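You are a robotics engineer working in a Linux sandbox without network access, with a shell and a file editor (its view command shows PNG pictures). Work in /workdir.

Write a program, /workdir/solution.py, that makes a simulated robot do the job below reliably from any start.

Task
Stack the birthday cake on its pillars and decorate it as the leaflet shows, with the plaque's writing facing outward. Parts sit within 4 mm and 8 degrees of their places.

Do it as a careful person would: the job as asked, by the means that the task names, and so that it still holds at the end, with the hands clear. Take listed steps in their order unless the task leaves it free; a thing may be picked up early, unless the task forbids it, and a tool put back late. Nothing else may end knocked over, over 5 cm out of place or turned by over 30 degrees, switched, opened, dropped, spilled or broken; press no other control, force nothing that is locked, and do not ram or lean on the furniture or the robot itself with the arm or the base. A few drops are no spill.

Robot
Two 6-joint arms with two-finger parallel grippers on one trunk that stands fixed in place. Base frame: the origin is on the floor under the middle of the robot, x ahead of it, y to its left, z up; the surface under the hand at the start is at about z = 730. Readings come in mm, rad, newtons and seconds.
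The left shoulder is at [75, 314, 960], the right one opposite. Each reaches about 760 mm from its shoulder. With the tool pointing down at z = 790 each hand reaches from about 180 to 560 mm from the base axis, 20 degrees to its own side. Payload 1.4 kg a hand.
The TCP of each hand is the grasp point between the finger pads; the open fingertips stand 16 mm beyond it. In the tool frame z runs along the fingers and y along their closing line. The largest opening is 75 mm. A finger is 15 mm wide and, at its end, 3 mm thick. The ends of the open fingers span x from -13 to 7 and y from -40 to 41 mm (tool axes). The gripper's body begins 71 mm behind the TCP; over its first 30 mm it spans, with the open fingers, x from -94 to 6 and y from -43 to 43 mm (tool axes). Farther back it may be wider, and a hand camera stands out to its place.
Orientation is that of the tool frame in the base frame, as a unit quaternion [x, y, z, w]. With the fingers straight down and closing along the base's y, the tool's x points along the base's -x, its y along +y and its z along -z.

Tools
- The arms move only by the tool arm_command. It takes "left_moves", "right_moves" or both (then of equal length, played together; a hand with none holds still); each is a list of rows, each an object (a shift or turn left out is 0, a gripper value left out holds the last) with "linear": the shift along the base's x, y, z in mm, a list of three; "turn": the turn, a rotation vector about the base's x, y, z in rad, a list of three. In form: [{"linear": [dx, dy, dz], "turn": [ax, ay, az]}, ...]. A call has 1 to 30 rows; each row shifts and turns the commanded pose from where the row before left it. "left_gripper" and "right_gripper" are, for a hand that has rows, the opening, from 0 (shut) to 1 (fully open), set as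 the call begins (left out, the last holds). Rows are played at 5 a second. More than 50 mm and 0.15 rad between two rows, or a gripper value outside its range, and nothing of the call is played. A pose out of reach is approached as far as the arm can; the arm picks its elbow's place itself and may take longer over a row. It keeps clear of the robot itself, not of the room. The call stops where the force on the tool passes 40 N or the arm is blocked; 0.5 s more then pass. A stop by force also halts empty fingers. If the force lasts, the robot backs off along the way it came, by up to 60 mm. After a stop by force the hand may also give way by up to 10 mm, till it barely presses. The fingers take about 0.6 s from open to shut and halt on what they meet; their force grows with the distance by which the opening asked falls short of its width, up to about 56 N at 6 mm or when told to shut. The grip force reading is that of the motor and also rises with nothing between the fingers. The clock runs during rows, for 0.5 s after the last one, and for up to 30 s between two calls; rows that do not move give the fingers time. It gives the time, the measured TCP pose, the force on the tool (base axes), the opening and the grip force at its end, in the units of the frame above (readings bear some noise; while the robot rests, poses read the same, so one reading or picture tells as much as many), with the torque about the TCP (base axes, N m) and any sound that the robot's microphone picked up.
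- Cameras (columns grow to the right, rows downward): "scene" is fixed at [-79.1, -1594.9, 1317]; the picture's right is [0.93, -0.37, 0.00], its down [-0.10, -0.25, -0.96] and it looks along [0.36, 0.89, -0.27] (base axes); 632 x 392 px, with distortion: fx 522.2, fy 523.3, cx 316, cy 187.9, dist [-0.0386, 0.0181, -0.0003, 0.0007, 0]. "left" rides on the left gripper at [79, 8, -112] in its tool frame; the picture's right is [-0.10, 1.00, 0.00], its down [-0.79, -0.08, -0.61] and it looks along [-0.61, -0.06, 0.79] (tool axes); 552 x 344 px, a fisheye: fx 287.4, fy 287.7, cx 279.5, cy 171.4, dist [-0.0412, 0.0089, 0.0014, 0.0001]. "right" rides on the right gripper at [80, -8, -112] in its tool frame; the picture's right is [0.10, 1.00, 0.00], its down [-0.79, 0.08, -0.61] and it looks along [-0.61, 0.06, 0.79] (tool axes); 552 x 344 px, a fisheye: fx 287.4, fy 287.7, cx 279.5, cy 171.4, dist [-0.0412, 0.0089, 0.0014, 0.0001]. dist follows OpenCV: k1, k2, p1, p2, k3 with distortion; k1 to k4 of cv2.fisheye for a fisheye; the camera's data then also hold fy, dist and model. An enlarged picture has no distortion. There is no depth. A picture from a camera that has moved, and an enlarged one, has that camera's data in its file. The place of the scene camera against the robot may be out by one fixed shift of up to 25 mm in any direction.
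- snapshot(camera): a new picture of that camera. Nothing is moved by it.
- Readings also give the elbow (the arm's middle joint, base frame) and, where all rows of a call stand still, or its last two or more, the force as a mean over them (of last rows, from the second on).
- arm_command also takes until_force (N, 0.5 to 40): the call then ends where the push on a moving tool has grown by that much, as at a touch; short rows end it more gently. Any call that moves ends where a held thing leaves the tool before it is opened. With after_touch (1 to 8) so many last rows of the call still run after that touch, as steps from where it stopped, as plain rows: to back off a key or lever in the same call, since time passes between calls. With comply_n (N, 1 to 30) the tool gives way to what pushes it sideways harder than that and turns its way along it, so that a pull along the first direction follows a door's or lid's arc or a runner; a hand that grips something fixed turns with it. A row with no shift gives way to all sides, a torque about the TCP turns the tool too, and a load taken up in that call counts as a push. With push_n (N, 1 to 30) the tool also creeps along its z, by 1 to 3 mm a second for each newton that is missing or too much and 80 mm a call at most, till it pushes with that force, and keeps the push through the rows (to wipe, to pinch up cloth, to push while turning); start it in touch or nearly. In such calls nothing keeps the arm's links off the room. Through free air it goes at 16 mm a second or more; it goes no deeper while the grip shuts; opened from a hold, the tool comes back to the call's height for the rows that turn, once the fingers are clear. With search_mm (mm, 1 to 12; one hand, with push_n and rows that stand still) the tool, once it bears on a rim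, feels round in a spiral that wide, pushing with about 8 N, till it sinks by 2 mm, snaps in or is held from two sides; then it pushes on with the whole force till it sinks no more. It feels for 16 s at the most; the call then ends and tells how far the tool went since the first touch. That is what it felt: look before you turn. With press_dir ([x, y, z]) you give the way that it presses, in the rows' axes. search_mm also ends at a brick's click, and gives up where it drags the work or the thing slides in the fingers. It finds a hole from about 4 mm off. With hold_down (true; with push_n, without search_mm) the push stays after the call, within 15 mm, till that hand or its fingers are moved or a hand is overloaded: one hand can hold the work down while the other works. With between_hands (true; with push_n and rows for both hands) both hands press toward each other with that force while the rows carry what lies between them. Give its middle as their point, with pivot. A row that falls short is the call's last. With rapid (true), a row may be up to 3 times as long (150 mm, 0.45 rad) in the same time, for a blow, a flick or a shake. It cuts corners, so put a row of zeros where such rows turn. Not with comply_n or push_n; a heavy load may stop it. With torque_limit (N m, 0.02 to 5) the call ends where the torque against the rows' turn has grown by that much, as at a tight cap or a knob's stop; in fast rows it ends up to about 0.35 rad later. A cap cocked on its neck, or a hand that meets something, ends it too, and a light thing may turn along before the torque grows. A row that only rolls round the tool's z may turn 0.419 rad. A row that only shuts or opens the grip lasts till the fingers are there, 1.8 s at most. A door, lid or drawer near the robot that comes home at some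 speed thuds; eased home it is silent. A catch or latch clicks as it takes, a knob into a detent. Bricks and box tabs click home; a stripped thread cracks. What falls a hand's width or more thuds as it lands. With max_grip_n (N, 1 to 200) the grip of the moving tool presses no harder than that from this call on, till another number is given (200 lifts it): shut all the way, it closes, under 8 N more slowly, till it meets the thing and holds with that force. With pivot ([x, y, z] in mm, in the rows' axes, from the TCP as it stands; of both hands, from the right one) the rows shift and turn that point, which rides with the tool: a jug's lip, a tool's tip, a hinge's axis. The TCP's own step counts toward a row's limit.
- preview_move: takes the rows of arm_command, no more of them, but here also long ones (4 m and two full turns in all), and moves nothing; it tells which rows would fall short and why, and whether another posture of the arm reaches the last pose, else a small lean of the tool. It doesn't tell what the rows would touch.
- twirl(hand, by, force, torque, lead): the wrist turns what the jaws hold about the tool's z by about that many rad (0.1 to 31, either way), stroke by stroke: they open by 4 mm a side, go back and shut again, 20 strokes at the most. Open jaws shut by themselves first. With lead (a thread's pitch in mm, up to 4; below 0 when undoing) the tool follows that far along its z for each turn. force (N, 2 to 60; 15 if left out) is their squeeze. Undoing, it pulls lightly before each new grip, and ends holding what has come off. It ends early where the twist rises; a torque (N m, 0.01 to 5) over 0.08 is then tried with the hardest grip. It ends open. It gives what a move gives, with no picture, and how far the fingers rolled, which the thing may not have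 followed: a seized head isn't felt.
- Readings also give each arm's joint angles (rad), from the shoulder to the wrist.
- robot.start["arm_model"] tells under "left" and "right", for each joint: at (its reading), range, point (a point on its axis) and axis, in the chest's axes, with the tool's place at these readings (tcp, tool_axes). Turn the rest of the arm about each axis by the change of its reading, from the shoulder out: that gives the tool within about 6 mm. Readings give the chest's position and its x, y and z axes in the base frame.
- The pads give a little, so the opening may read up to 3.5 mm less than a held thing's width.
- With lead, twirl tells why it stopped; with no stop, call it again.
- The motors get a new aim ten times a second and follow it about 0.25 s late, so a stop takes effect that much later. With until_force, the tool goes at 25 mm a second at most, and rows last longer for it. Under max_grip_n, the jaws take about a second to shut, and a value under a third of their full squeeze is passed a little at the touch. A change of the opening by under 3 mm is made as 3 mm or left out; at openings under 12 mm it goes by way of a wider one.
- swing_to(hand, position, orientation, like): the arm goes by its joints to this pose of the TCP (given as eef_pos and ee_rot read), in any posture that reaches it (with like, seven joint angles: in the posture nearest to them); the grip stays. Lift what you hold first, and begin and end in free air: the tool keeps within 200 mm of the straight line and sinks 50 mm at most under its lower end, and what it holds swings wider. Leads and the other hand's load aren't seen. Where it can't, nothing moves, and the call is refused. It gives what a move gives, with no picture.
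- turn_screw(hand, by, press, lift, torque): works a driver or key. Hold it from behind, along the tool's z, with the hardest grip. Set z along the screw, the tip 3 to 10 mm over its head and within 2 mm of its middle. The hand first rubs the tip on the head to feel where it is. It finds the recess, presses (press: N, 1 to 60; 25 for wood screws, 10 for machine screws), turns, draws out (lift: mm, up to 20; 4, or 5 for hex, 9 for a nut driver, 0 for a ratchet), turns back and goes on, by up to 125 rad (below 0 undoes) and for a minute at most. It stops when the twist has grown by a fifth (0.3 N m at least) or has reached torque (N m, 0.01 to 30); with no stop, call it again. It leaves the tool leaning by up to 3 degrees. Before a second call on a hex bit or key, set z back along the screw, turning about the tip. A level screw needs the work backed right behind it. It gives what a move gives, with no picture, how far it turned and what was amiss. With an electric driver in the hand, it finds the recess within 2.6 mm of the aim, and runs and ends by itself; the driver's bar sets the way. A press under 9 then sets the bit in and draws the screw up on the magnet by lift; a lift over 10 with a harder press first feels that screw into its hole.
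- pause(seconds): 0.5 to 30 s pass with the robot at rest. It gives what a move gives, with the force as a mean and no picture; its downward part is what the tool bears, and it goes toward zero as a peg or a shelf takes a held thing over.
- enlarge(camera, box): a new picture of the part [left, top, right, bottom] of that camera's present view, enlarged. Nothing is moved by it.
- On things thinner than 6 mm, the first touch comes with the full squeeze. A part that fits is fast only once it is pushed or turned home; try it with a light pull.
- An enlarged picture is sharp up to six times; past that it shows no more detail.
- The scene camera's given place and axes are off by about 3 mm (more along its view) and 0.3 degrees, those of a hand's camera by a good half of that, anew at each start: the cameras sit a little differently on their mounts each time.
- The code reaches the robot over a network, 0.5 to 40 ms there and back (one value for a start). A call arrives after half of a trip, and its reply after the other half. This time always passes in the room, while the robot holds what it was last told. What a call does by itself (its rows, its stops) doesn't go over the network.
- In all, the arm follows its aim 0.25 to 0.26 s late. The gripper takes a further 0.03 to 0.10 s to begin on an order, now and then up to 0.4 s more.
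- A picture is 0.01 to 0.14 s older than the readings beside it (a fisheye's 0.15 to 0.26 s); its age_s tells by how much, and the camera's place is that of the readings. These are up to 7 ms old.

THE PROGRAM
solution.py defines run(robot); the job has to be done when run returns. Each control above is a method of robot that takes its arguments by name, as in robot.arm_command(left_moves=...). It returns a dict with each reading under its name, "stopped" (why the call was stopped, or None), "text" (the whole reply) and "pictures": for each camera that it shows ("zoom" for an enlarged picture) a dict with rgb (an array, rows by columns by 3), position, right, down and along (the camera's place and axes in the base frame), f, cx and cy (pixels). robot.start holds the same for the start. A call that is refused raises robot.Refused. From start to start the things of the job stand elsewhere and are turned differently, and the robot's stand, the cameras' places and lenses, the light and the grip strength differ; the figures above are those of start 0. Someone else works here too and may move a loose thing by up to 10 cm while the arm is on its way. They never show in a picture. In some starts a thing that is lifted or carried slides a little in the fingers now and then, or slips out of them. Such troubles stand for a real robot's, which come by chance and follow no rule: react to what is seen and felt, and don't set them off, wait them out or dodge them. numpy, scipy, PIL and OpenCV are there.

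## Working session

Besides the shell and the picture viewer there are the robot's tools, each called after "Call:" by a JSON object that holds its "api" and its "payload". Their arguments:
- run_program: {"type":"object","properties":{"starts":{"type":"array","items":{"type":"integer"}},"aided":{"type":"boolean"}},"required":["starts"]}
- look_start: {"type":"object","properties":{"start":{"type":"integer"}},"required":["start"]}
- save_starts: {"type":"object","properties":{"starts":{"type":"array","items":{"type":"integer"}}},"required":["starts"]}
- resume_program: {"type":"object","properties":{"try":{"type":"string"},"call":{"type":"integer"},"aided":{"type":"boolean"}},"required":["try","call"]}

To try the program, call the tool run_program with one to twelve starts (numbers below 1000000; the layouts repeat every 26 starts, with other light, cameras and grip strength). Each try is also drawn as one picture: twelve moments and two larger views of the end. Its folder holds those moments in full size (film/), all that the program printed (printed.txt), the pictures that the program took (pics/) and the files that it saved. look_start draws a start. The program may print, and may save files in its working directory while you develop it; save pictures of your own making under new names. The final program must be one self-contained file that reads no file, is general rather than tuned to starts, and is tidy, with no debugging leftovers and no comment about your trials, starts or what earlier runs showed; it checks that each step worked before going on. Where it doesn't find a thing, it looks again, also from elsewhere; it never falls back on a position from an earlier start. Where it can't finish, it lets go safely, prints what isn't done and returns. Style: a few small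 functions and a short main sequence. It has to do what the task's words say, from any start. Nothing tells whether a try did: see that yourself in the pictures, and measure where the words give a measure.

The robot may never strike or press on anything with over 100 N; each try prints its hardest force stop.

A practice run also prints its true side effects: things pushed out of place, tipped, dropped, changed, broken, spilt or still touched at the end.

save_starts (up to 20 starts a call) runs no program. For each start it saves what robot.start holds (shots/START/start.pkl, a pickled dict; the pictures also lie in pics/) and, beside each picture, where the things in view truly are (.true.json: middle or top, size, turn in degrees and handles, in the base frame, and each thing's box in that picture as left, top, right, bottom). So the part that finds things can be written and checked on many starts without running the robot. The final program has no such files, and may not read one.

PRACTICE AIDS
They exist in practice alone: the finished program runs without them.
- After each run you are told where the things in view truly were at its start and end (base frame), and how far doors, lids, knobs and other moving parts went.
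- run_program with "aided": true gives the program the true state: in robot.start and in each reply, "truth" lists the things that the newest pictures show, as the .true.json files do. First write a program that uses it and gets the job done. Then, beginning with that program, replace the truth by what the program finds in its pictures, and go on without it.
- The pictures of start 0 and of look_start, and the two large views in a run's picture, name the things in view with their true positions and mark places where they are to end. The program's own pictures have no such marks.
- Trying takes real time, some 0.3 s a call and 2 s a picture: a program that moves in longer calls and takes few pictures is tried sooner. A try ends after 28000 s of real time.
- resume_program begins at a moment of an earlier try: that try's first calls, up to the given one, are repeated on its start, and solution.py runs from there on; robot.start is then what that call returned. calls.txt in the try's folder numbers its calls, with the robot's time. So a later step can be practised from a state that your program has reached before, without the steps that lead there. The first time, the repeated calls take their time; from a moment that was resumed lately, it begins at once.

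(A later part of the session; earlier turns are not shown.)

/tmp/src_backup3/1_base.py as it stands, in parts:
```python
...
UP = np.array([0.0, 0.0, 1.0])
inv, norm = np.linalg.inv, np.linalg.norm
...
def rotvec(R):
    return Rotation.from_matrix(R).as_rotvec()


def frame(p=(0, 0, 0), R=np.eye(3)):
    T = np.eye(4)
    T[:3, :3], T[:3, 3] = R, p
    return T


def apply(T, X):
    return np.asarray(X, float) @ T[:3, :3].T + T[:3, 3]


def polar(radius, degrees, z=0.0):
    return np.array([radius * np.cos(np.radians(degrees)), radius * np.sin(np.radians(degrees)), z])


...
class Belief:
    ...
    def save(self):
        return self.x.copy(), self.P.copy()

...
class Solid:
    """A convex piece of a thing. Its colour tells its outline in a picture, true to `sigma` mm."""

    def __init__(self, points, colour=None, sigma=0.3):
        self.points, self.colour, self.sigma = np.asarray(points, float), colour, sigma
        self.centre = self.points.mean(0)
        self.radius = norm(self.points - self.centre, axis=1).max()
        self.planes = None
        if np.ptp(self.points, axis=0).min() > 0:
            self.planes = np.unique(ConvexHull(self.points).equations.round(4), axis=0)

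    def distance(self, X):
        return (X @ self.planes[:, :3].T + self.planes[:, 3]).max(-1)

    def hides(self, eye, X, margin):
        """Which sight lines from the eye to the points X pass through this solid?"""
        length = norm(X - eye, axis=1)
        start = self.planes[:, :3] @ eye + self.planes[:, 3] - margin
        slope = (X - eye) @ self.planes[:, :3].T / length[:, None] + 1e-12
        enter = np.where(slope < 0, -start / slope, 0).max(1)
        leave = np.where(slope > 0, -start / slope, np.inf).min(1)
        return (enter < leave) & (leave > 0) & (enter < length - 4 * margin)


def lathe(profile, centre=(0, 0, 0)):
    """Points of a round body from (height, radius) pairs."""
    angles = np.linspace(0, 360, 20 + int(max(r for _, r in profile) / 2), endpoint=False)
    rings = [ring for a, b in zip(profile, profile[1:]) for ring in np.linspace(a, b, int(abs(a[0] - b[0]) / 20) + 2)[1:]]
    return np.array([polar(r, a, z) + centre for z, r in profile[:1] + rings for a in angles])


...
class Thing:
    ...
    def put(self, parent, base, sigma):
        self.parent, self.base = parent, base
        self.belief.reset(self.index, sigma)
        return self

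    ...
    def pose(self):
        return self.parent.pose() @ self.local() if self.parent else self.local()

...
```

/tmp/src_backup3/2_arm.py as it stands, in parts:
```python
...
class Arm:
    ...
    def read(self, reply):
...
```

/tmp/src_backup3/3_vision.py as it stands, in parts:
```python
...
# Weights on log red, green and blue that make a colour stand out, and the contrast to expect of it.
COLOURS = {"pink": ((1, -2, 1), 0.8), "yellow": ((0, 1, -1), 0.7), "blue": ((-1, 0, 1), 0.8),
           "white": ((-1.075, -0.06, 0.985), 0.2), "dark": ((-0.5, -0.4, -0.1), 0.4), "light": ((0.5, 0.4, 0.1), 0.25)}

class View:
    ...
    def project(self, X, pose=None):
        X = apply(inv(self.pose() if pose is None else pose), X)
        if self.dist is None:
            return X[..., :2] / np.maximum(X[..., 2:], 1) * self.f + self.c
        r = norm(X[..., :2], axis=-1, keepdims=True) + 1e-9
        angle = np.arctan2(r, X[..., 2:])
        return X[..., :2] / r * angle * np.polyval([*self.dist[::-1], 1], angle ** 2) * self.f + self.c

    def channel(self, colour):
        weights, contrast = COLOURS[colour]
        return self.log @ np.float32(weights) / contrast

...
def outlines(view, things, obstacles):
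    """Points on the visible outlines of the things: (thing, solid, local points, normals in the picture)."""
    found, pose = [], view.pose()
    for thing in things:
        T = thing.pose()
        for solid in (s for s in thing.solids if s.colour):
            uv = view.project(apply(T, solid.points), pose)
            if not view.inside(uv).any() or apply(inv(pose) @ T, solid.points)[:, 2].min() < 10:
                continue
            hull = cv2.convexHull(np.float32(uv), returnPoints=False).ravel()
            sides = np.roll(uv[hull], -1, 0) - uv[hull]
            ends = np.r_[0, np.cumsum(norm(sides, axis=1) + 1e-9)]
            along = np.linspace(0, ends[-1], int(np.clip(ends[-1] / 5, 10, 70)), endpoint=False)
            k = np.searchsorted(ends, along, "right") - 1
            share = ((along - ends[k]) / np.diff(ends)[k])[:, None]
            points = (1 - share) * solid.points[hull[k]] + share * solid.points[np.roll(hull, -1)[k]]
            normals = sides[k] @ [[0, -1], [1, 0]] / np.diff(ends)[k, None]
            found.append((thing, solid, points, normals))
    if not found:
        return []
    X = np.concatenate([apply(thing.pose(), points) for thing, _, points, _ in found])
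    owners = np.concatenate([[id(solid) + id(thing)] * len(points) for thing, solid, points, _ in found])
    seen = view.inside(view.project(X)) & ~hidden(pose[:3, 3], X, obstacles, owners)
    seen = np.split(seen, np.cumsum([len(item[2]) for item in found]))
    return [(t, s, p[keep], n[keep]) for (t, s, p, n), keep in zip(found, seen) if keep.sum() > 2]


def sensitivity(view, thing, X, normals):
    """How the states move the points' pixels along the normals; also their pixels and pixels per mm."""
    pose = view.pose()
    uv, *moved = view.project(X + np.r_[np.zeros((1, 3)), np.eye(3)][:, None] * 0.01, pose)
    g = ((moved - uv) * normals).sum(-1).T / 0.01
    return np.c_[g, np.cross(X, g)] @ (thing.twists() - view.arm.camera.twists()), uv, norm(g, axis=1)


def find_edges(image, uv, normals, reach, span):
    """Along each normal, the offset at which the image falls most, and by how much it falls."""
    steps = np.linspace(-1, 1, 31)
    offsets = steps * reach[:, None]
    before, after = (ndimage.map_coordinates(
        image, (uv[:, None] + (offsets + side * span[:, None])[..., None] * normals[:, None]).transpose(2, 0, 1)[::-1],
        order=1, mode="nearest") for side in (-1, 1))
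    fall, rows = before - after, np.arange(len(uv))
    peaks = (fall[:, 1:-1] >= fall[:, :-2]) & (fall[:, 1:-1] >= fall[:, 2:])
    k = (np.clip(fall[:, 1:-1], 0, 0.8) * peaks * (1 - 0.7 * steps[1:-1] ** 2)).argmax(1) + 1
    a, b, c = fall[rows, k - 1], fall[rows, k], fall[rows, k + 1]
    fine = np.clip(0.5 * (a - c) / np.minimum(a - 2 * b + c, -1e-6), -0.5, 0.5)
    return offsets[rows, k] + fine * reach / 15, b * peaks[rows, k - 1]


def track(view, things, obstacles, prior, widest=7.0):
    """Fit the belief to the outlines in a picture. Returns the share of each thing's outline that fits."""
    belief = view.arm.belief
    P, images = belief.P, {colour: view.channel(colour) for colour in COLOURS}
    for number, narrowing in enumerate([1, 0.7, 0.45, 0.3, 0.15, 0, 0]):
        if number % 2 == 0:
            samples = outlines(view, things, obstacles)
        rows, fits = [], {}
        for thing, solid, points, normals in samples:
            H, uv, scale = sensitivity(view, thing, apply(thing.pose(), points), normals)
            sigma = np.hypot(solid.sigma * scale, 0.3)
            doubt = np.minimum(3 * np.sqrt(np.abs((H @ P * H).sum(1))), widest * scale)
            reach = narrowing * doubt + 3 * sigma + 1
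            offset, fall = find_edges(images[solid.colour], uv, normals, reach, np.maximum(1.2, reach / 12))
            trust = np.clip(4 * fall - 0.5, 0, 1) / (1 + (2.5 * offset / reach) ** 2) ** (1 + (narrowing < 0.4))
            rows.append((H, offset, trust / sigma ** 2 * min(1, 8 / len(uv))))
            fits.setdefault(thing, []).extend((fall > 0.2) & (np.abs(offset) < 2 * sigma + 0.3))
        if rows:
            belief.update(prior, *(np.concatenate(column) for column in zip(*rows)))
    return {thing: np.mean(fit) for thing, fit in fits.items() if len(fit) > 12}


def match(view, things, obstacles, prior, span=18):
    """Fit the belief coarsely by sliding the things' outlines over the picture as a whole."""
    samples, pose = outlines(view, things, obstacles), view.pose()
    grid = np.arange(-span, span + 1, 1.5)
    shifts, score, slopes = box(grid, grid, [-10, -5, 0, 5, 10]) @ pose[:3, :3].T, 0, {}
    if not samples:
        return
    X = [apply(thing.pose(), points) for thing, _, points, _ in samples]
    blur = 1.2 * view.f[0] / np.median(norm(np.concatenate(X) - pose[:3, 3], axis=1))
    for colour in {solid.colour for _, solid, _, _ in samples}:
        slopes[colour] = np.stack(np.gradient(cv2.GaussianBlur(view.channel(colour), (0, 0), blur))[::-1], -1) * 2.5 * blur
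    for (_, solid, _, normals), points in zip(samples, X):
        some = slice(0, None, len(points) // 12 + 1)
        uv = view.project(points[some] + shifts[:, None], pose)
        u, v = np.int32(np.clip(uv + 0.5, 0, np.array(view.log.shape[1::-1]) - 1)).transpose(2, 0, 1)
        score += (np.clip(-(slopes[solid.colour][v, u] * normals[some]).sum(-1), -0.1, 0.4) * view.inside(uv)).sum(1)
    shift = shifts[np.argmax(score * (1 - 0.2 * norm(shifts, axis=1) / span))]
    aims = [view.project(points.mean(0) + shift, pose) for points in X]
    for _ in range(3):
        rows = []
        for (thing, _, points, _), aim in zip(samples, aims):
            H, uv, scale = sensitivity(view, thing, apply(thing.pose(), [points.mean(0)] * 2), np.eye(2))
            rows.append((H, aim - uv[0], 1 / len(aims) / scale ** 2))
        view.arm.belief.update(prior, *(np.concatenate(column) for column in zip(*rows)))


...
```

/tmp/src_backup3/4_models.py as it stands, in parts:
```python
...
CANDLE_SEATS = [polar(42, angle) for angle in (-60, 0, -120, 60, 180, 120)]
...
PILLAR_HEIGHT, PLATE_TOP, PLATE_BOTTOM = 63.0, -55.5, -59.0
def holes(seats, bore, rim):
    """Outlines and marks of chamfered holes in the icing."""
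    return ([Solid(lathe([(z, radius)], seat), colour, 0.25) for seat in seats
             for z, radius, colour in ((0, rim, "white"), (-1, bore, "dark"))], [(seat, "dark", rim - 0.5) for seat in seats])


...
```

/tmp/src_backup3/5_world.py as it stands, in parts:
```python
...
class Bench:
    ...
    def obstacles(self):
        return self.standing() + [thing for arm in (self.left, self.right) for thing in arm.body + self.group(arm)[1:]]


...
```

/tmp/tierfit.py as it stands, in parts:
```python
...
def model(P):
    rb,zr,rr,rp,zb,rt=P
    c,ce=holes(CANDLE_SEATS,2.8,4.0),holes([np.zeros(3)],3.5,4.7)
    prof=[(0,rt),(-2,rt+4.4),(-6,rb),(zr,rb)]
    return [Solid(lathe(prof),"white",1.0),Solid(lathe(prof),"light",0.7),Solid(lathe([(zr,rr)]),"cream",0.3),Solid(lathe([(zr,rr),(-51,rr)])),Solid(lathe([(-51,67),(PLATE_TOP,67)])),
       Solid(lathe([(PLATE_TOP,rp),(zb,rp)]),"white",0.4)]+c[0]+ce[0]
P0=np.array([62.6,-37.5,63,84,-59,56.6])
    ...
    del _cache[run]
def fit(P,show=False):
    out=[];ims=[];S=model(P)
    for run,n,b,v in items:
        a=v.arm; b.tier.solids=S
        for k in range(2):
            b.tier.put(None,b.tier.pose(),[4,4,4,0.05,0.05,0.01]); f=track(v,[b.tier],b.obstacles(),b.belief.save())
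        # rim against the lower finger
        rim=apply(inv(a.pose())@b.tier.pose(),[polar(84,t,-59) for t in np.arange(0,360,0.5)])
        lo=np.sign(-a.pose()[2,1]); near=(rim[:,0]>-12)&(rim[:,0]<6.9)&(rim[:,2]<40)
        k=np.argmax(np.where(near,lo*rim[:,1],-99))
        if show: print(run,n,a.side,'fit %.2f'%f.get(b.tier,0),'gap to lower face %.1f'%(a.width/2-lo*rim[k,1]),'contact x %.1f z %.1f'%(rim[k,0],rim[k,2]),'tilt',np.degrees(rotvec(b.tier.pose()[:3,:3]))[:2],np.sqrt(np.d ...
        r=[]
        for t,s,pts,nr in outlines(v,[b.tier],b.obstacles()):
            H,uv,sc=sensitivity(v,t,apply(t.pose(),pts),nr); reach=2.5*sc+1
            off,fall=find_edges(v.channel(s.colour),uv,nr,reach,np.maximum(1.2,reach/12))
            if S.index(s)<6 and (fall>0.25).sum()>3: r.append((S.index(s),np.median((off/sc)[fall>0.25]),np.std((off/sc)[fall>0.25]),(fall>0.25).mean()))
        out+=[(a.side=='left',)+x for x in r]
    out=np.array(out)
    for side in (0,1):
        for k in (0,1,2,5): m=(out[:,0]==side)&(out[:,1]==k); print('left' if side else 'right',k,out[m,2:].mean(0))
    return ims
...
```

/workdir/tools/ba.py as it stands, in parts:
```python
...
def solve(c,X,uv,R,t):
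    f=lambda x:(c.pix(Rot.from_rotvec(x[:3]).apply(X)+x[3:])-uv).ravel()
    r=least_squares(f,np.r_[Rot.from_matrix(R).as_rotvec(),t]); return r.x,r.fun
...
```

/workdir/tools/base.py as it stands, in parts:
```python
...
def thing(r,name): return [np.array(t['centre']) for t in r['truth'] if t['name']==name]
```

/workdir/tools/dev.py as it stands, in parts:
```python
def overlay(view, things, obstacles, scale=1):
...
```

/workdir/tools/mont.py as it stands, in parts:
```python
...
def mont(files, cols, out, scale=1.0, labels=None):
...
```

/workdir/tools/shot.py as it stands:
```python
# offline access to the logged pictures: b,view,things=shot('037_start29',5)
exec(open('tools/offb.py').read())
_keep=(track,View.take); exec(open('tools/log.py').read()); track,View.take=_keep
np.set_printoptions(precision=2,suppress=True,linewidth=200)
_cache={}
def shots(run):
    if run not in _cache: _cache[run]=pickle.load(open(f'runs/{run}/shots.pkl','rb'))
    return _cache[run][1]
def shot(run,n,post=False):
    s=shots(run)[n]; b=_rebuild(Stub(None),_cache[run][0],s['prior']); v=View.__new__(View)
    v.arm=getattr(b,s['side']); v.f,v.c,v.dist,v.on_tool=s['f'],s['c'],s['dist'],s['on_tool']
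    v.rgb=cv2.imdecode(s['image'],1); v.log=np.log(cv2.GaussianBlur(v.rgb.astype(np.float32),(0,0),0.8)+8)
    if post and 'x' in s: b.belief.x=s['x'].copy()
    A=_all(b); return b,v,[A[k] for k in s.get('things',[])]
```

View /tmp/m.png

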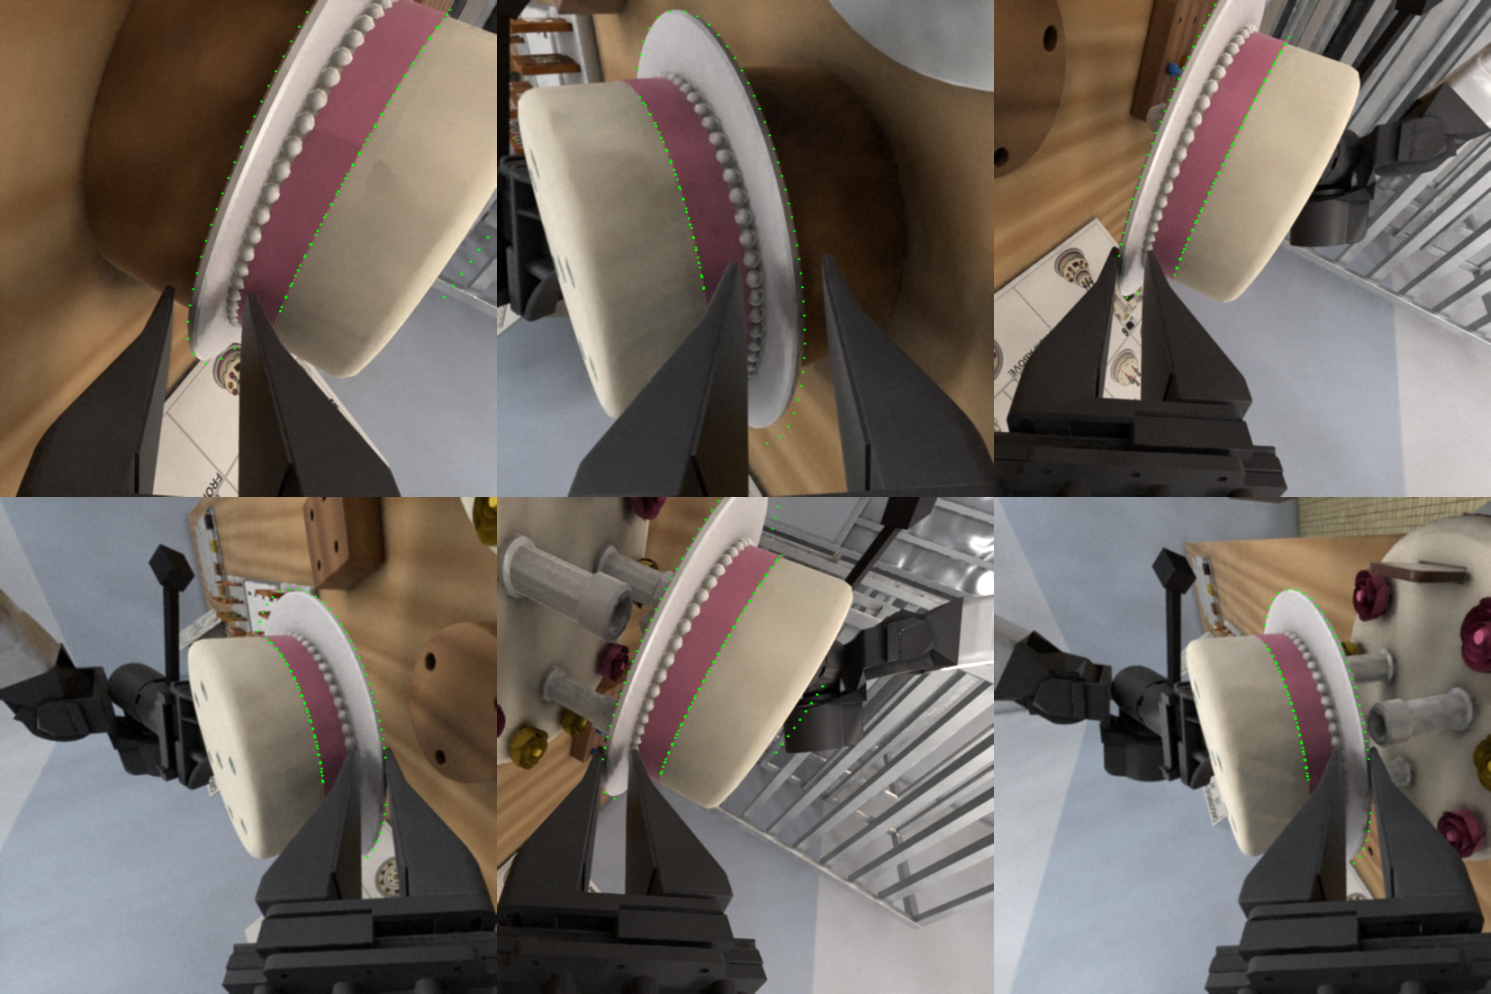

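```bash
cd /workdir; python3 - <<'E'
import re
def sub(f,a,b):
    s=open(f).read(); assert s.count(a)==1,(f,a,s.count(a)); open(f,'w').write(s.replace(a,b))
f='src/3_vision.py'
sub(f,'''"blue": ((-1, 0, 1), 0.8),
''','''"blue": ((-1, 0, 1), 0.8), "cream": ((-1, 2, -1), 0.8),
''')
sub(f,'''def find_edges(image, uv, normals, reach, span):
    """Along each normal, the offset at which the image falls most, and by how much it falls."""
    steps = np.linspace(-1, 1, 31)
    offsets = steps * reach[:, None]
    before, after = (ndimage.map_coordinates(
        image, (uv[:, None] + (offsets + side * span[:, None])[..., None] * normals[:, None]).transpose(2, 0, 1)[::-1],
        order=1, mode="nearest") for side in (-1, 1))
    fall, rows = before - after, np.arange(len(uv))
''','''def find_edges(images, uv, normals, reach, span):
    """Along each normal, the offset at which one of the images falls most, and by how much it falls."""
    steps, rows = np.linspace(-1, 1, 31), np.arange(len(uv))
    offsets = steps * reach[:, None]
    pixels = [(uv[:, None] + (offsets + side * span[:, None])[..., None] * normals[:, None]).transpose(2, 0, 1)[::-1] for side in (-1, 1)]
    fall = np.max([np.subtract(*(ndimage.map_coordinates(image, at, order=1, mode="nearest") for at in pixels)) for image in images], 0)
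''')
sub(f,"find_edges(images[solid.colour], uv,","find_edges([images[colour] for colour in solid.colours], uv,")
sub(f,"for solid in (s for s in thing.solids if s.colour):","for solid in (s for s in thing.solids if s.colours):")
sub(f,"for colour in {solid.colour for _, solid, _, _ in samples}:","for colour in {solid.colours[0] for _, solid, _, _ in samples}:")
sub(f,"slopes[solid.colour][v, u]","slopes[solid.colours[0]][v, u]")
f='src/1_base.py'
sub(f,'''Its colour tells its outline in a picture, true to `sigma` mm."""

    def __init__(self, points, colour=None, sigma=0.3):
        self.points, self.colour, self.sigma = np.asarray(points, float), colour, sigma''','''Its colours tell its outline in a picture, true to `sigma` mm."""

    def __init__(self, points, colours="", sigma=0.3):
        self.points, self.colours, self.sigma = np.asarray(points, float), colours.split(), sigma''')
f='/tmp/tierfit.py'
sub(f,'Solid(lathe(prof),"white",1.0),Solid(lathe(prof),"light",0.7),','Solid(lathe(prof),"white light",0.6),Solid(lathe([(-40,1),(-41,1)])),')
sub(f,'Solid(lathe([(zr,rr),(-51,rr)]))','Solid(lathe([(zr-3,rr-1),(-51,rr-1)]))')
sub(f,'prof=[(0,rt),(-2,rt+4.4),(-6,rb),(zr,rb)]','prof=[(0,rt),(-2,rt+4.4),(-6,rb),(-51,rb)]')
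sub(f,'"white",0.4)','"white light",0.4)')
sub(f,'find_edges(v.channel(s.colour),','find_edges([v.channel(c) for c in s.colours],')
E
sed -i 's/prof=\[(0,rt),(-2,rt+4.4),(-6,rb),(-51,rb)\]/prof=[(0,rt),(-2,rt+4.4),(-6,rb),(zr,rb)]/' /tmp/tierfit.py; time python3 /tmp/tierfit.py | cut -c1-130
```

```text
043_start55 129 right fit 0.81 gap to lower face 5.3 contact x 2.5 z 2.2 tilt [0.46 0.41] [0.82 0.73 0.51]
043_start55 133 left fit 0.98 gap to lower face 8.0 contact x -3.8 z 12.2 tilt [1.03 0.97] [0.39 0.63 0.25]
043_start55 136 right fit 0.82 gap to lower face -0.9 contact x 1.7 z 0.2 tilt [-2.27 -1.52] [0.59 1.02 0.57]
043_start55 137 left fit 0.98 gap to lower face 1.2 contact x -2.3 z 9.1 tilt [-1.94 -0.6 ] [0.38 0.68 0.28]
043_start55 140 right fit 0.81 gap to lower face -0.8 contact x -1.2 z 2.4 tilt [-4.34 -1.25] [0.51 0.86 0.57]
043_start55 141 left fit 0.96 gap to lower face 1.6 contact x -0.7 z 10.7 tilt [-4.01 -0.17] [0.37 0.63 0.3 ]
043_start55 142 right fit 0.78 gap to lower face -0.0 contact x 1.9 z 4.2 tilt [-2.    0.22] [0.83 0.92 0.56]
043_start55 143 left fit 0.98 gap to lower face 1.6 contact x -1.3 z 9.9 tilt [-2.13 -0.41] [0.39 0.73 0.3 ]
043_start55 144 right fit 0.85 gap to lower face 1.4 contact x -4.7 z 10.5 tilt [ 1.46 -0.08] [0.59 0.77 0.43]
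043_start55 145 left fit 1.00 gap to lower face 2.0 contact x -0.7 z 9.5 tilt [3.29 0.76] [0.41 0.65 0.49]
043_start55 146 right fit 0.86 gap to lower face 1.7 contact x -3.6 z 10.5 tilt [-1.05 -0.65] [0.69 0.73 0.48]
043_start55 147 left fit 0.97 gap to lower face 1.5 contact x -1.4 z 7.6 tilt [0.4  0.15] [0.4  0.76 0.28]
043_start63 119 right fit 0.80 gap to lower face 6.0 contact x 0.5 z 4.2 tilt [-0.72  1.63] [0.83 0.76 0.57]
043_start63 123 left fit 0.98 gap to lower face 6.0 contact x -11.3 z 15.7 tilt [1.24 1.21] [0.38 0.61 0.25]
043_start63 130 right fit 0.82 gap to lower face -1.7 contact x -11.9 z 0.4 tilt [-5.26  2.19] [0.57 1.09 0.57]
043_start63 131 left fit 0.93 gap to lower face -0.6 contact x -10.5 z 6.5 tilt [-2.23  2.45] [0.38 1.   0.34]
043_start63 132 right fit 0.85 gap to lower face -2.1 contact x -11.7 z -0.8 tilt [-4.89  1.25] [0.58 1.08 0.45]
043_start63 133 left fit 0.96 gap to lower face 1.0 contact x -11.4 z 14.3 tilt [-2.43  1.12] [0.39 0.67 0.27]
043_start63 134 right fit 0.85 gap to lower face -2.8 contact x -12.0 z -0.4 tilt [-0.29  3.42] [0.55 0.99 0.56]
043_start63 135 left fit 0.98 gap to lower face 1.0 contact x -11.6 z 14.9 tilt [1.29 4.11] [0.39 0.73 0.25]
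043_start72 125 right fit 0.79 gap to lower face 6.9 contact x 0.6 z 2.8 tilt [0.14 0.73] [1.04 0.71 0.48]
043_start72 129 left fit 0.94 gap to lower face 9.1 contact x -4.1 z 11.3 tilt [0.74 0.44] [0.39 0.66 0.25]
043_start72 136 right fit 0.82 gap to lower face -1.4 contact x -8.2 z 4.0 tilt [-2.76  1.82] [0.66 1.06 0.57]
043_start72 137 left fit 0.98 gap to lower face 1.3 contact x -7.7 z 9.6 tilt [-1.79  1.93] [0.33 0.75 0.28]
043_start72 138 right fit 0.81 gap to lower face -1.2 contact x -7.9 z 4.6 tilt [-3.52  0.88] [0.71 0.84 0.54]
043_start72 139 left fit 0.94 gap to lower face 0.8 contact x -7.8 z 9.9 tilt [-2.56  1.5 ] [0.34 0.62 0.28]
043_start72 140 right fit 0.80 gap to lower face -1.4 contact x -3.6 z 1.8 tilt [-1.91 -0.4 ] [0.53 1.   0.69]
043_start72 141 left fit 0.98 gap to lower face 1.3 contact x -7.5 z 9.7 tilt [-0.93  0.47] [0.32 0.72 0.28]
043_start76 124 right fit 0.83 gap to lower face 6.1 contact x -2.3 z 3.4 tilt [-0.62  1.36] [0.93 0.72 0.58]
043_start76 128 left fit 0.99 gap to lower face 6.8 contact x -6.6 z 15.4 tilt [0.43 0.16] [0.41 0.6  0.26]
043_start76 135 right fit 0.54 gap to lower face -1.8 contact x -11.5 z 1.7 tilt [-7.5  2.5] [0.63 1.93 0.32]
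043_start76 136 left fit 0.94 gap to lower face 1.0 contact x -6.4 z 10.9 tilt [-6.14  2.29] [0.33 0.62 0.29]
043_start76 137 right fit 0.55 gap to lower face -0.4 contact x -11.6 z 6.8 tilt [-6.53  2.33] [1.13 1.25 0.31]
043_start76 138 left fit 0.99 gap to lower face 1.0 contact x -8.2 z 10.6 tilt [-5.04  1.63] [0.33 0.6  0.28]
043_start76 139 right fit 0.84 gap to lower face -3.0 contact x -11.9 z 1.7 tilt [-1.83  3.97] [0.56 0.98 0.5 ]
043_start76 140 left fit 0.98 gap to lower face 1.2 contact x -11.6 z 10.2 tilt [0.03 4.13] [0.39 0.66 0.26]
043_start60 117 right fit 0.79 gap to lower face 7.5 contact x -0.8 z 3.4 tilt [0.31 0.63] [0.79 0.71 0.49]
043_start60 121 left fit 0.98 gap to lower face 6.7 contact x -6.1 z 17.9 tilt [1.06 1.16] [0.44 0.63 0.24]
043_start57 116 right fit 0.80 gap to lower face 6.9 contact x -1.7 z 4.0 tilt [0.34 0.77] [1.24 0.72 0.79]
043_start57 120 left fit 0.94 gap to lower face 10.2 contact x -7.6 z 14.2 tilt [1.28 0.82] [0.48 0.64 0.25]
043_start57 123 right fit 0.80 gap to lower face -2.1 contact x -11.5 z -3.5 tilt [-4.6   1.67] [0.56 1.04 0.62]
043_start57 124 left fit 0.96 gap to lower face 1.3 contact x -11.4 z 12.7 tilt [-2.33  1.76] [0.42 0.65 0.27]
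043_start65 121 right fit 0.85 gap to lower face 8.7 contact x 1.8 z 2.6 tilt [0.68 0.24] [0.8  0.66 0.65]
043_start65 125 left fit 0.92 gap to lower face 6.0 contact x -8.2 z 18.3 tilt [1.26 0.77] [0.36 0.63 0.25]
043_start65 128 right fit 0.83 gap to lower face -1.2 contact x 3.4 z -3.9 tilt [-2.23 -3.71] [0.6  0.85 0.58]
043_start65 129 left fit 0.98 gap to lower face 1.0 contact x -0.2 z 15.9 tilt [-0.47 -2.98] [0.32 0.7  0.28]
right 0 [-0.01  0.77  0.75]
right 1 [nan nan nan]
right 2 [-0.01  0.12  0.98]
right 5 [0.01 0.46 0.98]
left 0 [0.16 0.56 0.99]
left 1 [nan nan nan]
left 2 [-0.01  0.07  1.  ]
left 5 [-0.03  0.33  0.98]/tmp/tierfit.py:39: RuntimeWarning: Mean of empty slice.
  for k in (0,1,2,5): m=(out[:,0]==side)&(out[:,1]==k); print('left' if side else 'right',k,out[m,2:].mean(0))
numpy/_core/_methods.py:136: RuntimeWarning: invalid value encountered in divide
  ret = um.true_divide(

real	0m45.253s
user	1m11.759s
sys	0m0.757s
```

View /tmp/m.png

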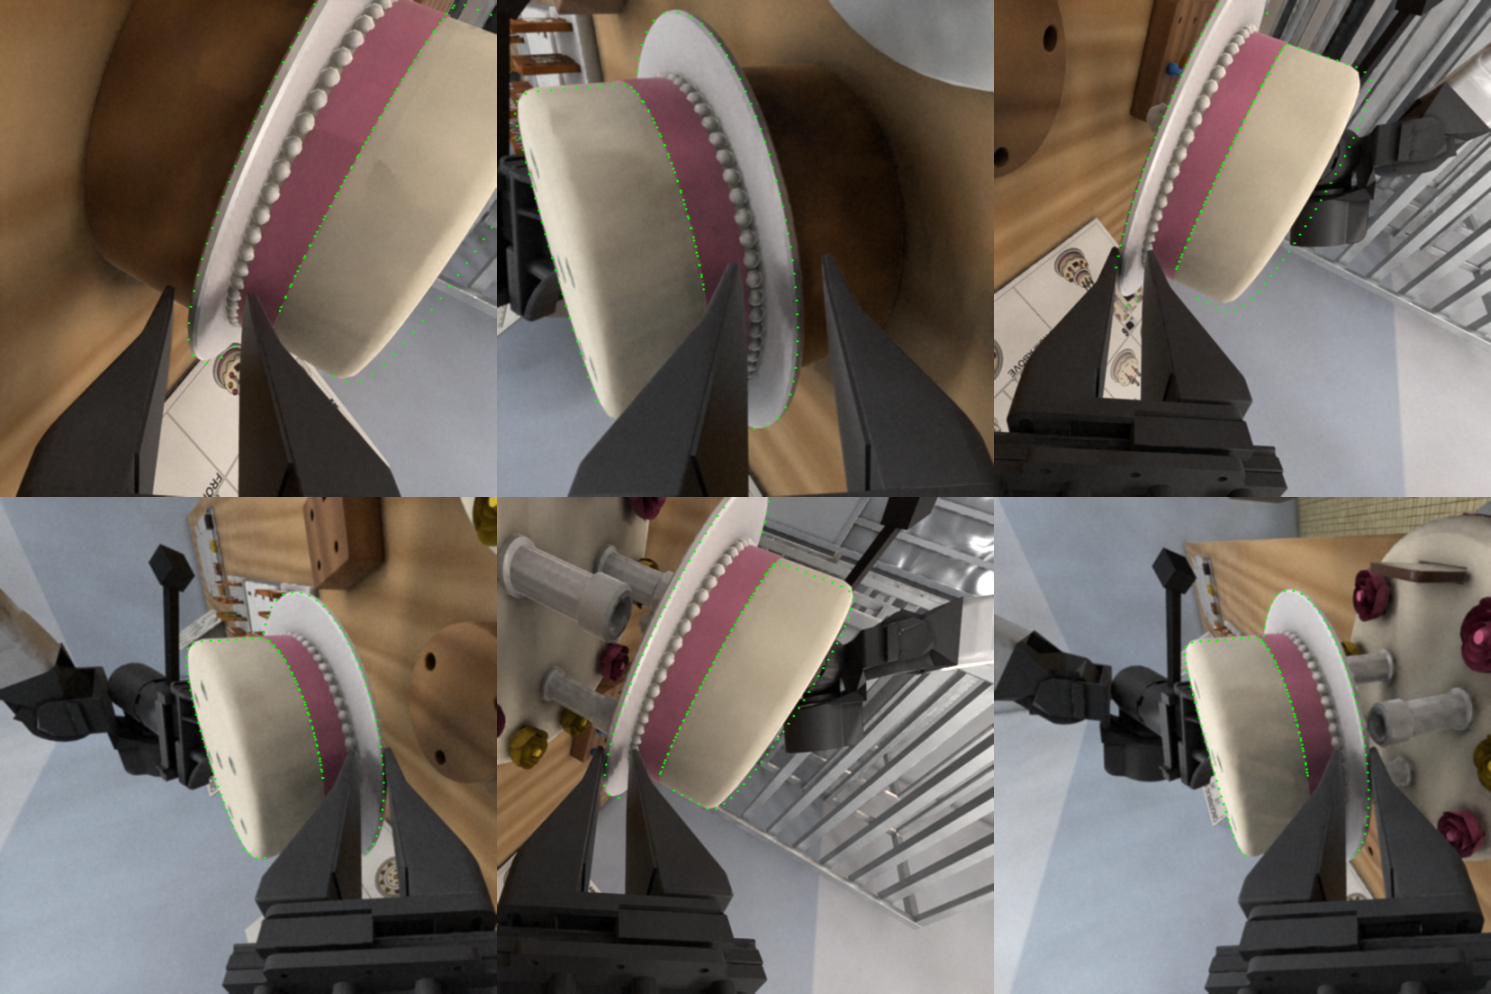

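```bash
cd /workdir; cat > /tmp/tierfit2.py <<'E'
src=open('/tmp/tierfit.py').read().split("def fit(")[0]; exec(src)
def model(P):
    rb,zr,rr,zp,zb,rt,r2,z3=P
    c,ce=holes(CANDLE_SEATS,2.8,4.0),holes([np.zeros(3)],3.5,4.7)
    prof=[(0,rt),(-2,r2),(z3,rb),(zr,rb)]
    return [Solid(lathe(prof),"white light",0.6),Solid(lathe([(zr,rr)]),"cream",0.3),Solid(lathe([(zp,84),(zb,84)]),"white",0.4),Solid(lathe([(zr-3,rr-1),(-51,rr-1)])),Solid(lathe([(-51,67),(PLATE_TOP,67)]))]+c[0]+ce[0]
P=P0=np.array([62.6,-37.5,63,-55.5,-59,56.6,61,-6.])
for run,n,b,v in items:
    b.tier.solids=model(P); T=b.tier.pose(); best=(-1,)
    ray=T[:3,3]-v.pose()[:3,3]-45*UP; ray/=norm(ray)
    for s in (0,6,12):
        b.tier.put(None,frame(s*ray)@T,[3,3,3,0.04,0.04,0.01]); f=track(v,[b.tier],b.obstacles(),b.belief.save(),5)
        if f.get(b.tier,0)>best[0]: best=(f.get(b.tier,0),b.tier.pose())
    b.tier.put(None,best[1],[0]*6)
def rows(b,v,P,reach):
    b.tier.solids=S=model(P); out=[]
    dS=[model(P+0.01*e) for e in np.eye(len(P))] if 'dS' not in rows.__dict__ else rows.dS
    for t,s,pts,nr in outlines(v,[b.tier],b.obstacles()):
        k=S.index(s); H,uv,sc=sensitivity(v,t,apply(t.pose(),pts),nr); r=reach*sc+1
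        off,fall=find_edges([v.channel(c) for c in s.colours],uv,nr,r,np.maximum(1.2,r/12))
        near=norm(pts[:,None]-s.points,axis=2).argmin(1)
        J=np.array([((v.project(apply(t.pose(),pts+(D[k].points-s.points)[near]))-uv)*nr).sum(1)/0.01 for D in dS]).T
        w=np.clip(4*fall-0.5,0,1)/(1+(2.5*off/r)**2)**2/np.hypot(0.3*sc,0.3)**2
        out.append((H[:,b.tier.index],J,off,w,np.full(len(off),k),sc))
    return [np.concatenate(c) for c in zip(*out)]
for it,reach in enumerate([4,3,3,2.5,2,2,1.5,1.5]):
    A=np.diag(np.full(len(P),1/2.**2)); g=-(P-P0)/2.**2; back=[]; rows.dS=[model(P+0.01*e) for e in np.eye(len(P))]; res=[]
    for run,n,b,v in items:
        H,J,off,w,k,sc=rows(b,v,P,reach); M=inv(H.T*w@H+np.diag(1/np.array([5,5,5,.05,.05,.01])**2)); B=H.T*w@J; c=H.T@(w*off)
        A+=J.T*w@J-B.T@M@B; g+=J.T@(w*off)-B.T@M@c; back.append((M,B,c)); res.append((off/sc)[w>0.05*w.max()])
    dP=np.linalg.solve(A,g); P=P+dP
    for (run,n,b,v),(M,B,c) in zip(items,back):
        b.belief.x[b.tier.index]=M@(c-B@dP); b.tier.put(None,b.tier.pose(),[0]*6)
    print(P,np.std(np.concatenate(res)))
ims=[]
for run,n,b,v in items:
    a=v.arm; b.tier.solids=model(P)
    rim=apply(inv(a.pose())@b.tier.pose(),[polar(84,t,P[4]) for t in np.arange(0,360,0.5)])
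    lo=np.sign(-a.pose()[2,1]); near=(rim[:,0]>-12)&(rim[:,0]<6.9)&(rim[:,2]<40); k=np.argmax(np.where(near,lo*rim[:,1],-99))
    print(run[-2:],n,a.side[0],'gap %.1f'%(a.width/2-lo*rim[k,1]),'x %.1f z %.1f'%(rim[k,0],rim[k,2]),np.degrees(rotvec(b.tier.pose()[:3,:3]))[:2].round(1),end=' | ' if a.side=='right' else '\n'); ims.append(overlay(v,[b.tier],b.obstacles()))
mont([ims[k] for k in (0,1,4,5,10,11)],3,'/tmp/m.png',0.9)
E
time python3 /tmp/tierfit2.py | cut -c1-130
```

```text
[ 62.61 -37.46  62.22 -56.14 -59.83  56.99  60.93  -7.26] 0.6682740889489986
[ 62.7  -37.29  62.3  -56.21 -59.99  57.63  60.93  -7.84] 0.4440039851431383
[ 62.74 -36.97  62.4  -56.17 -59.82  58.27  60.82  -7.84] 0.42437328014223547
[ 62.8  -36.65  62.55 -56.09 -59.62  58.66  60.77  -7.54] 0.37998550148682625
[ 62.86 -36.45  62.66 -56.03 -59.49  58.82  60.74  -7.47] 0.33698306550136087
[ 62.87 -36.16  62.73 -55.92 -59.25  58.97  60.71  -7.29] 0.3292063832289003
[ 62.88 -35.98  62.78 -55.89 -59.13  59.12  60.69  -7.07] 0.2796414382119043
[ 62.9  -35.75  62.84 -55.81 -58.93  59.2   60.69  -6.83] 0.27908745453066397
55 129 r gap 5.1 x 0.2 z 6.9 [ 0.5 -0.2] | 55 133 l gap 6.1 x -2.9 z 12.8 [0.2 0.7]
55 136 r gap -0.5 x 0.8 z 6.9 [-2.5 -1.1] | 55 137 l gap -0.4 x -1.6 z 10.8 [-2.8 -1. ]
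55 140 r gap -0.2 x -1.1 z 9.9 [-4.4 -0.9] | 55 141 l gap 0.0 x -0.3 z 11.8 [-4.8 -0.4]
55 142 r gap -0.4 x -2.2 z 9.2 [-3.   0.3] | 55 143 l gap -0.1 x -0.3 z 11.2 [-2.9 -0.8]
55 144 r gap -1.9 x -2.5 z 5.2 [ 1.9 -0.4] | 55 145 l gap -0.0 x 0.3 z 10.2 [2.3 0.1]
55 146 r gap -0.5 x -1.4 z 9.0 [-0.3 -0.7] | 55 147 l gap -0.1 x -0.6 z 9.1 [-0.5 -0.3]
63 119 r gap 5.9 x -3.5 z 10.2 [-0.7  0.9] | 63 123 l gap 4.1 x -10.9 z 16.3 [0.4 1. ]
63 130 r gap -0.7 x -11.8 z 7.5 [-5.1  2.1] | 63 131 l gap -0.2 x -11.3 z 15.9 [-3.9  2. ]
63 132 r gap -0.0 x -10.8 z 8.3 [-3.1  0.4] | 63 133 l gap -0.6 x -10.4 z 15.5 [-3.2  0.7]
63 134 r gap -2.3 x -11.9 z 5.0 [0.2 3.3] | 63 135 l gap -0.9 x -11.5 z 15.0 [0.5 3.8]
72 125 r gap 6.9 x -2.8 z 8.3 [-0.   0.1] | 72 129 l gap 7.2 x -3.5 z 11.8 [-0.1  0.3]
72 136 r gap 0.0 x -7.2 z 12.6 [-2.2  1.7] | 72 137 l gap -0.2 x -7.3 z 11.3 [-2.7  1.5]
72 138 r gap -0.6 x -8.7 z 11.5 [-3.6  0.9] | 72 139 l gap -0.4 x -7.4 z 12.4 [-3.6  1.2]
72 140 r gap -0.9 x -3.6 z 8.6 [-1.8 -0.2] | 72 141 l gap -0.2 x -6.7 z 12.0 [-2.   0.2]
76 124 r gap 5.8 x -4.6 z 8.4 [-0.6  0.9] | 76 128 l gap 5.0 x -6.0 z 16.2 [-0.5  0. ]
76 135 r gap -0.6 x -11.7 z 9.9 [-7.   2.2] | 76 136 l gap -0.3 x -5.6 z 12.5 [-6.9  1.7]
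76 137 r gap -1.6 x -11.4 z 4.1 [-7.1  2. ] | 76 138 l gap -0.2 x -7.8 z 13.2 [-6.   1.2]
76 139 r gap -1.5 x -11.9 z 9.4 [-1.   3.6] | 76 140 l gap -0.4 x -11.5 z 11.6 [-0.9  3.8]
60 117 r gap 7.3 x -4.9 z 8.6 [-0.2  0.2] | 60 121 l gap 4.8 x -5.1 z 17.9 [0.3 1. ]
57 116 r gap 6.8 x -5.6 z 9.7 [-0.2  0.3] | 57 120 l gap 8.3 x -7.2 z 14.9 [0.4 0.8]
57 123 r gap -2.2 x -11.5 z 1.5 [-3.4  1.1] | 57 124 l gap -0.2 x -11.4 z 14.5 [-3.4  1.7]
65 121 r gap 8.6 x -2.0 z 8.2 [-0.4  0.4] | 65 125 l gap 3.9 x -7.4 z 17.9 [0.5 0.7]
65 128 r gap -0.8 x 3.6 z 4.3 [-1.8 -3.2] | 65 129 l gap -0.7 x 0.1 z 17.1 [-1.4 -3.2]
real	1m34.895s
user	2m12.808s
sys	0m0.718s
```

View /tmp/m.png

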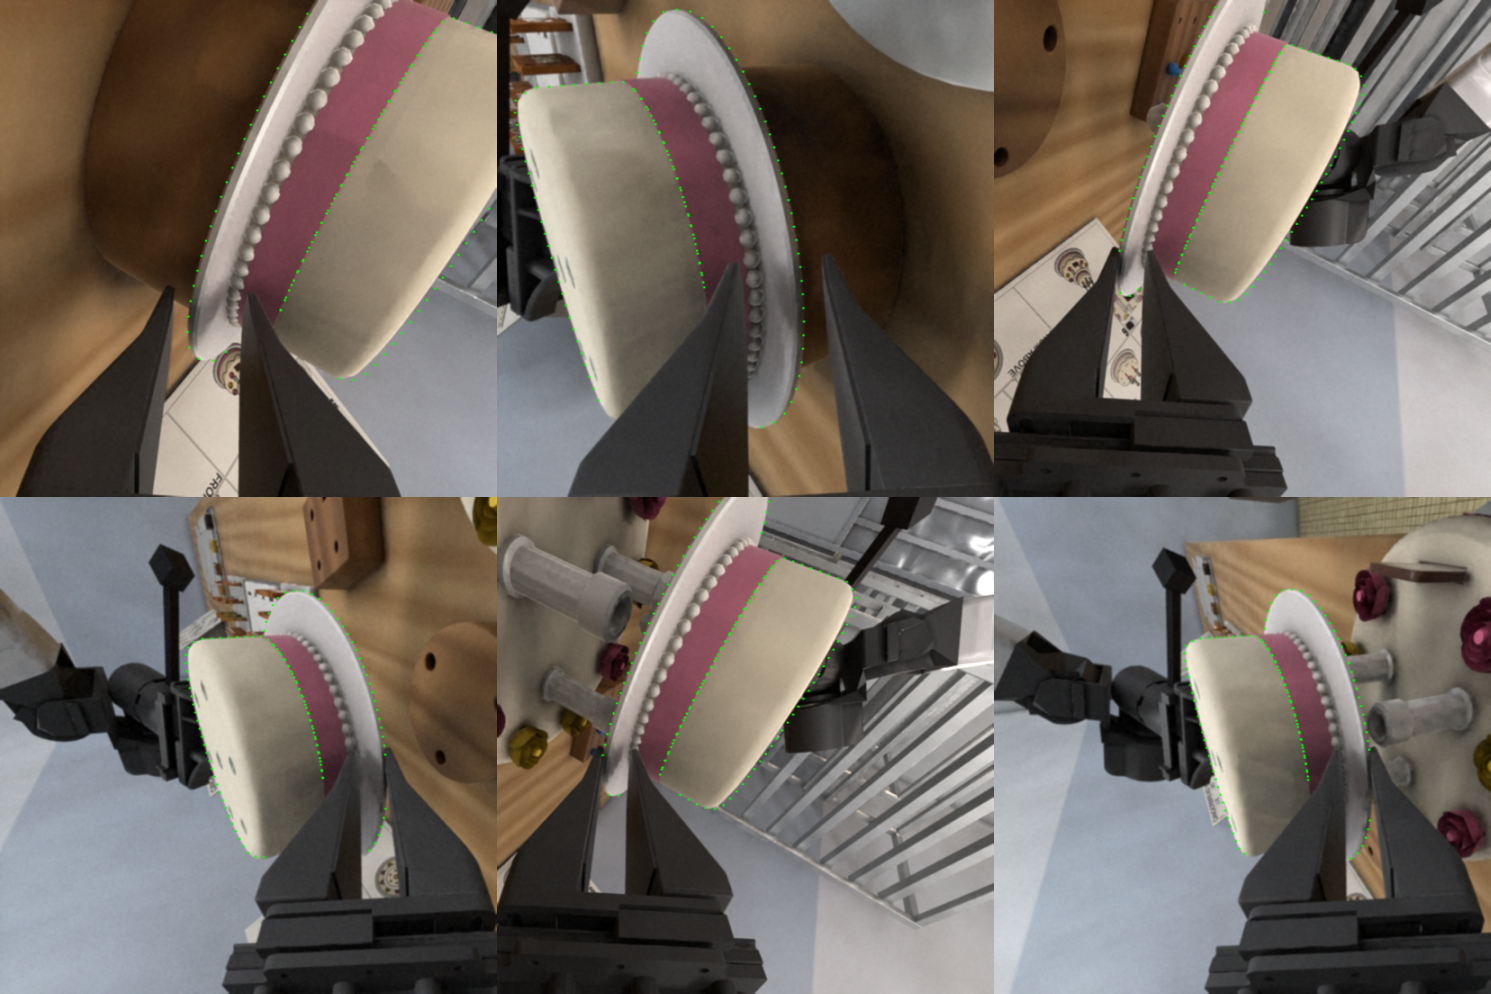

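```bash
cd /workdir; sed -i 's/^P=P0=.*/P=P0=np.array([62.8,-35.5,63,-55.3,-59,54,60,-8.])/; s/for s in (0,6,12)/for s in (3,8,13)/; s/enumerate(\[4,3,3,2.5,2,2,1.5,1.5\])/enumerate([4,4,3,3,3,2.5,2,2,1.5,1.5])/' /tmp/tierfit2.py; time python3 /tmp/tierfit2.py | cut -c1-130
```

```text
[ 63.14 -35.47  63.19 -55.65 -58.89  54.97  60.96  -7.04] 0.37281709036649135
[ 63.2  -35.42  63.26 -55.65 -58.86  55.4   61.16  -6.8 ] 0.30900159717151204
[ 63.19 -35.36  63.25 -55.62 -58.8   55.7   61.22  -6.66] 0.2509263232344624
[ 63.17 -35.3   63.24 -55.58 -58.71  55.95  61.23  -6.6 ] 0.24663965004055097
[ 63.16 -35.24  63.22 -55.55 -58.63  56.16  61.22  -6.6 ] 0.25269590407219894
[ 63.15 -35.21  63.22 -55.54 -58.59  56.33  61.21  -6.59] 0.2350000601310254
[ 63.12 -35.17  63.19 -55.53 -58.54  56.47  61.23  -6.53] 0.2127265513418973
[ 63.11 -35.16  63.19 -55.52 -58.52  56.55  61.23  -6.55] 0.21642381609863787
[ 63.09 -35.14  63.17 -55.53 -58.5   56.64  61.26  -6.48] 0.19561791896669445
[ 63.08 -35.1   63.16 -55.52 -58.46  56.79  61.28  -6.42] 0.1954981748892231
55 129 r gap 5.2 x 0.1 z 7.6 [0.2 0. ] | 55 133 l gap 6.0 x -2.8 z 13.0 [-0.   0.5]
55 136 r gap -0.0 x 1.0 z 9.1 [-2.3 -1.2] | 55 137 l gap -0.5 x -1.4 z 10.7 [-3.1 -1.2]
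55 140 r gap -0.2 x -1.8 z 10.3 [-4.4 -1. ] | 55 141 l gap -0.1 x -0.1 z 12.0 [-5.1 -0.7]
55 142 r gap -0.3 x -1.8 z 9.7 [-3.   0.3] | 55 143 l gap -0.1 x -0.5 z 11.5 [-3.2 -1.1]
55 144 r gap -0.5 x -2.1 z 9.6 [ 2.4 -0.3] | 55 145 l gap -0.1 x 0.9 z 10.6 [ 2.1 -0.1]
55 146 r gap -0.4 x -0.8 z 9.3 [-0.2 -0.8] | 55 147 l gap -0.3 x -0.7 z 8.9 [-0.7 -0.5]
63 119 r gap 5.9 x -3.2 z 10.5 [-0.5  0.8] | 63 123 l gap 4.1 x -10.6 z 16.6 [0.1 0.8]
63 130 r gap -0.4 x -11.4 z 8.7 [-5.   2.1] | 63 131 l gap -0.4 x -11.4 z 15.7 [-4.2  1.7]
63 132 r gap -0.2 x -11.7 z 8.8 [-3.8  0.7] | 63 133 l gap -0.8 x -10.2 z 15.5 [-3.5  0.6]
63 134 r gap -1.0 x -12.0 z 8.4 [0.6 3.1] | 63 135 l gap -1.0 x -12.0 z 15.0 [0.2 3.6]
72 125 r gap 6.8 x -3.9 z 9.1 [-0.4  0.5] | 72 129 l gap 7.2 x -3.2 z 12.5 [-0.4  0.1]
72 136 r gap -0.4 x -8.0 z 12.0 [-2.6  1.9] | 72 137 l gap -0.3 x -6.9 z 11.3 [-2.9  1.2]
72 138 r gap -0.6 x -9.3 z 12.1 [-3.8  1. ] | 72 139 l gap -0.6 x -7.4 z 12.1 [-3.9  0.8]
72 140 r gap -0.9 x -4.2 z 8.9 [-2.  -0.2] | 72 141 l gap -0.4 x -6.7 z 11.5 [-2.2 -0.1]
76 124 r gap 5.9 x -5.6 z 9.4 [-0.4  0.5] | 76 128 l gap 4.9 x -6.0 z 16.5 [-0.7 -0.2]
76 135 r gap -0.3 x -11.6 z 11.1 [-6.8  2. ] | 76 136 l gap -0.4 x -5.2 z 12.5 [-7.2  1.3]
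76 137 r gap -0.5 x -11.6 z 10.7 [-6.3  1.8] | 76 138 l gap -0.3 x -7.3 z 12.8 [-6.3  0.9]
76 139 r gap -1.1 x -11.5 z 10.6 [-0.9  3.6] | 76 140 l gap -0.5 x -11.6 z 11.4 [-1.2  3.6]
60 117 r gap 7.3 x -4.9 z 9.3 [-0.3  0.3] | 60 121 l gap 4.7 x -5.0 z 18.3 [0.1 0.7]
57 116 r gap 6.7 x -6.2 z 10.5 [-0.4  0.6] | 57 120 l gap 8.3 x -6.9 z 15.3 [0.1 0.5]
57 123 r gap -0.1 x -11.9 z 7.7 [-3.6  1.3] | 57 124 l gap -0.2 x -11.2 z 15.0 [-3.7  1.3]
65 121 r gap 8.6 x -3.4 z 9.3 [-0.4  0.4] | 65 125 l gap 3.9 x -7.1 z 18.8 [0.2 0.4]
65 128 r gap -0.6 x 3.5 z 5.4 [-1.6 -3.3] | 65 129 l gap -0.8 x 0.5 z 17.5 [-1.7 -3.5]
real	1m31.390s
user	2m10.380s
sys	0m0.774s
```

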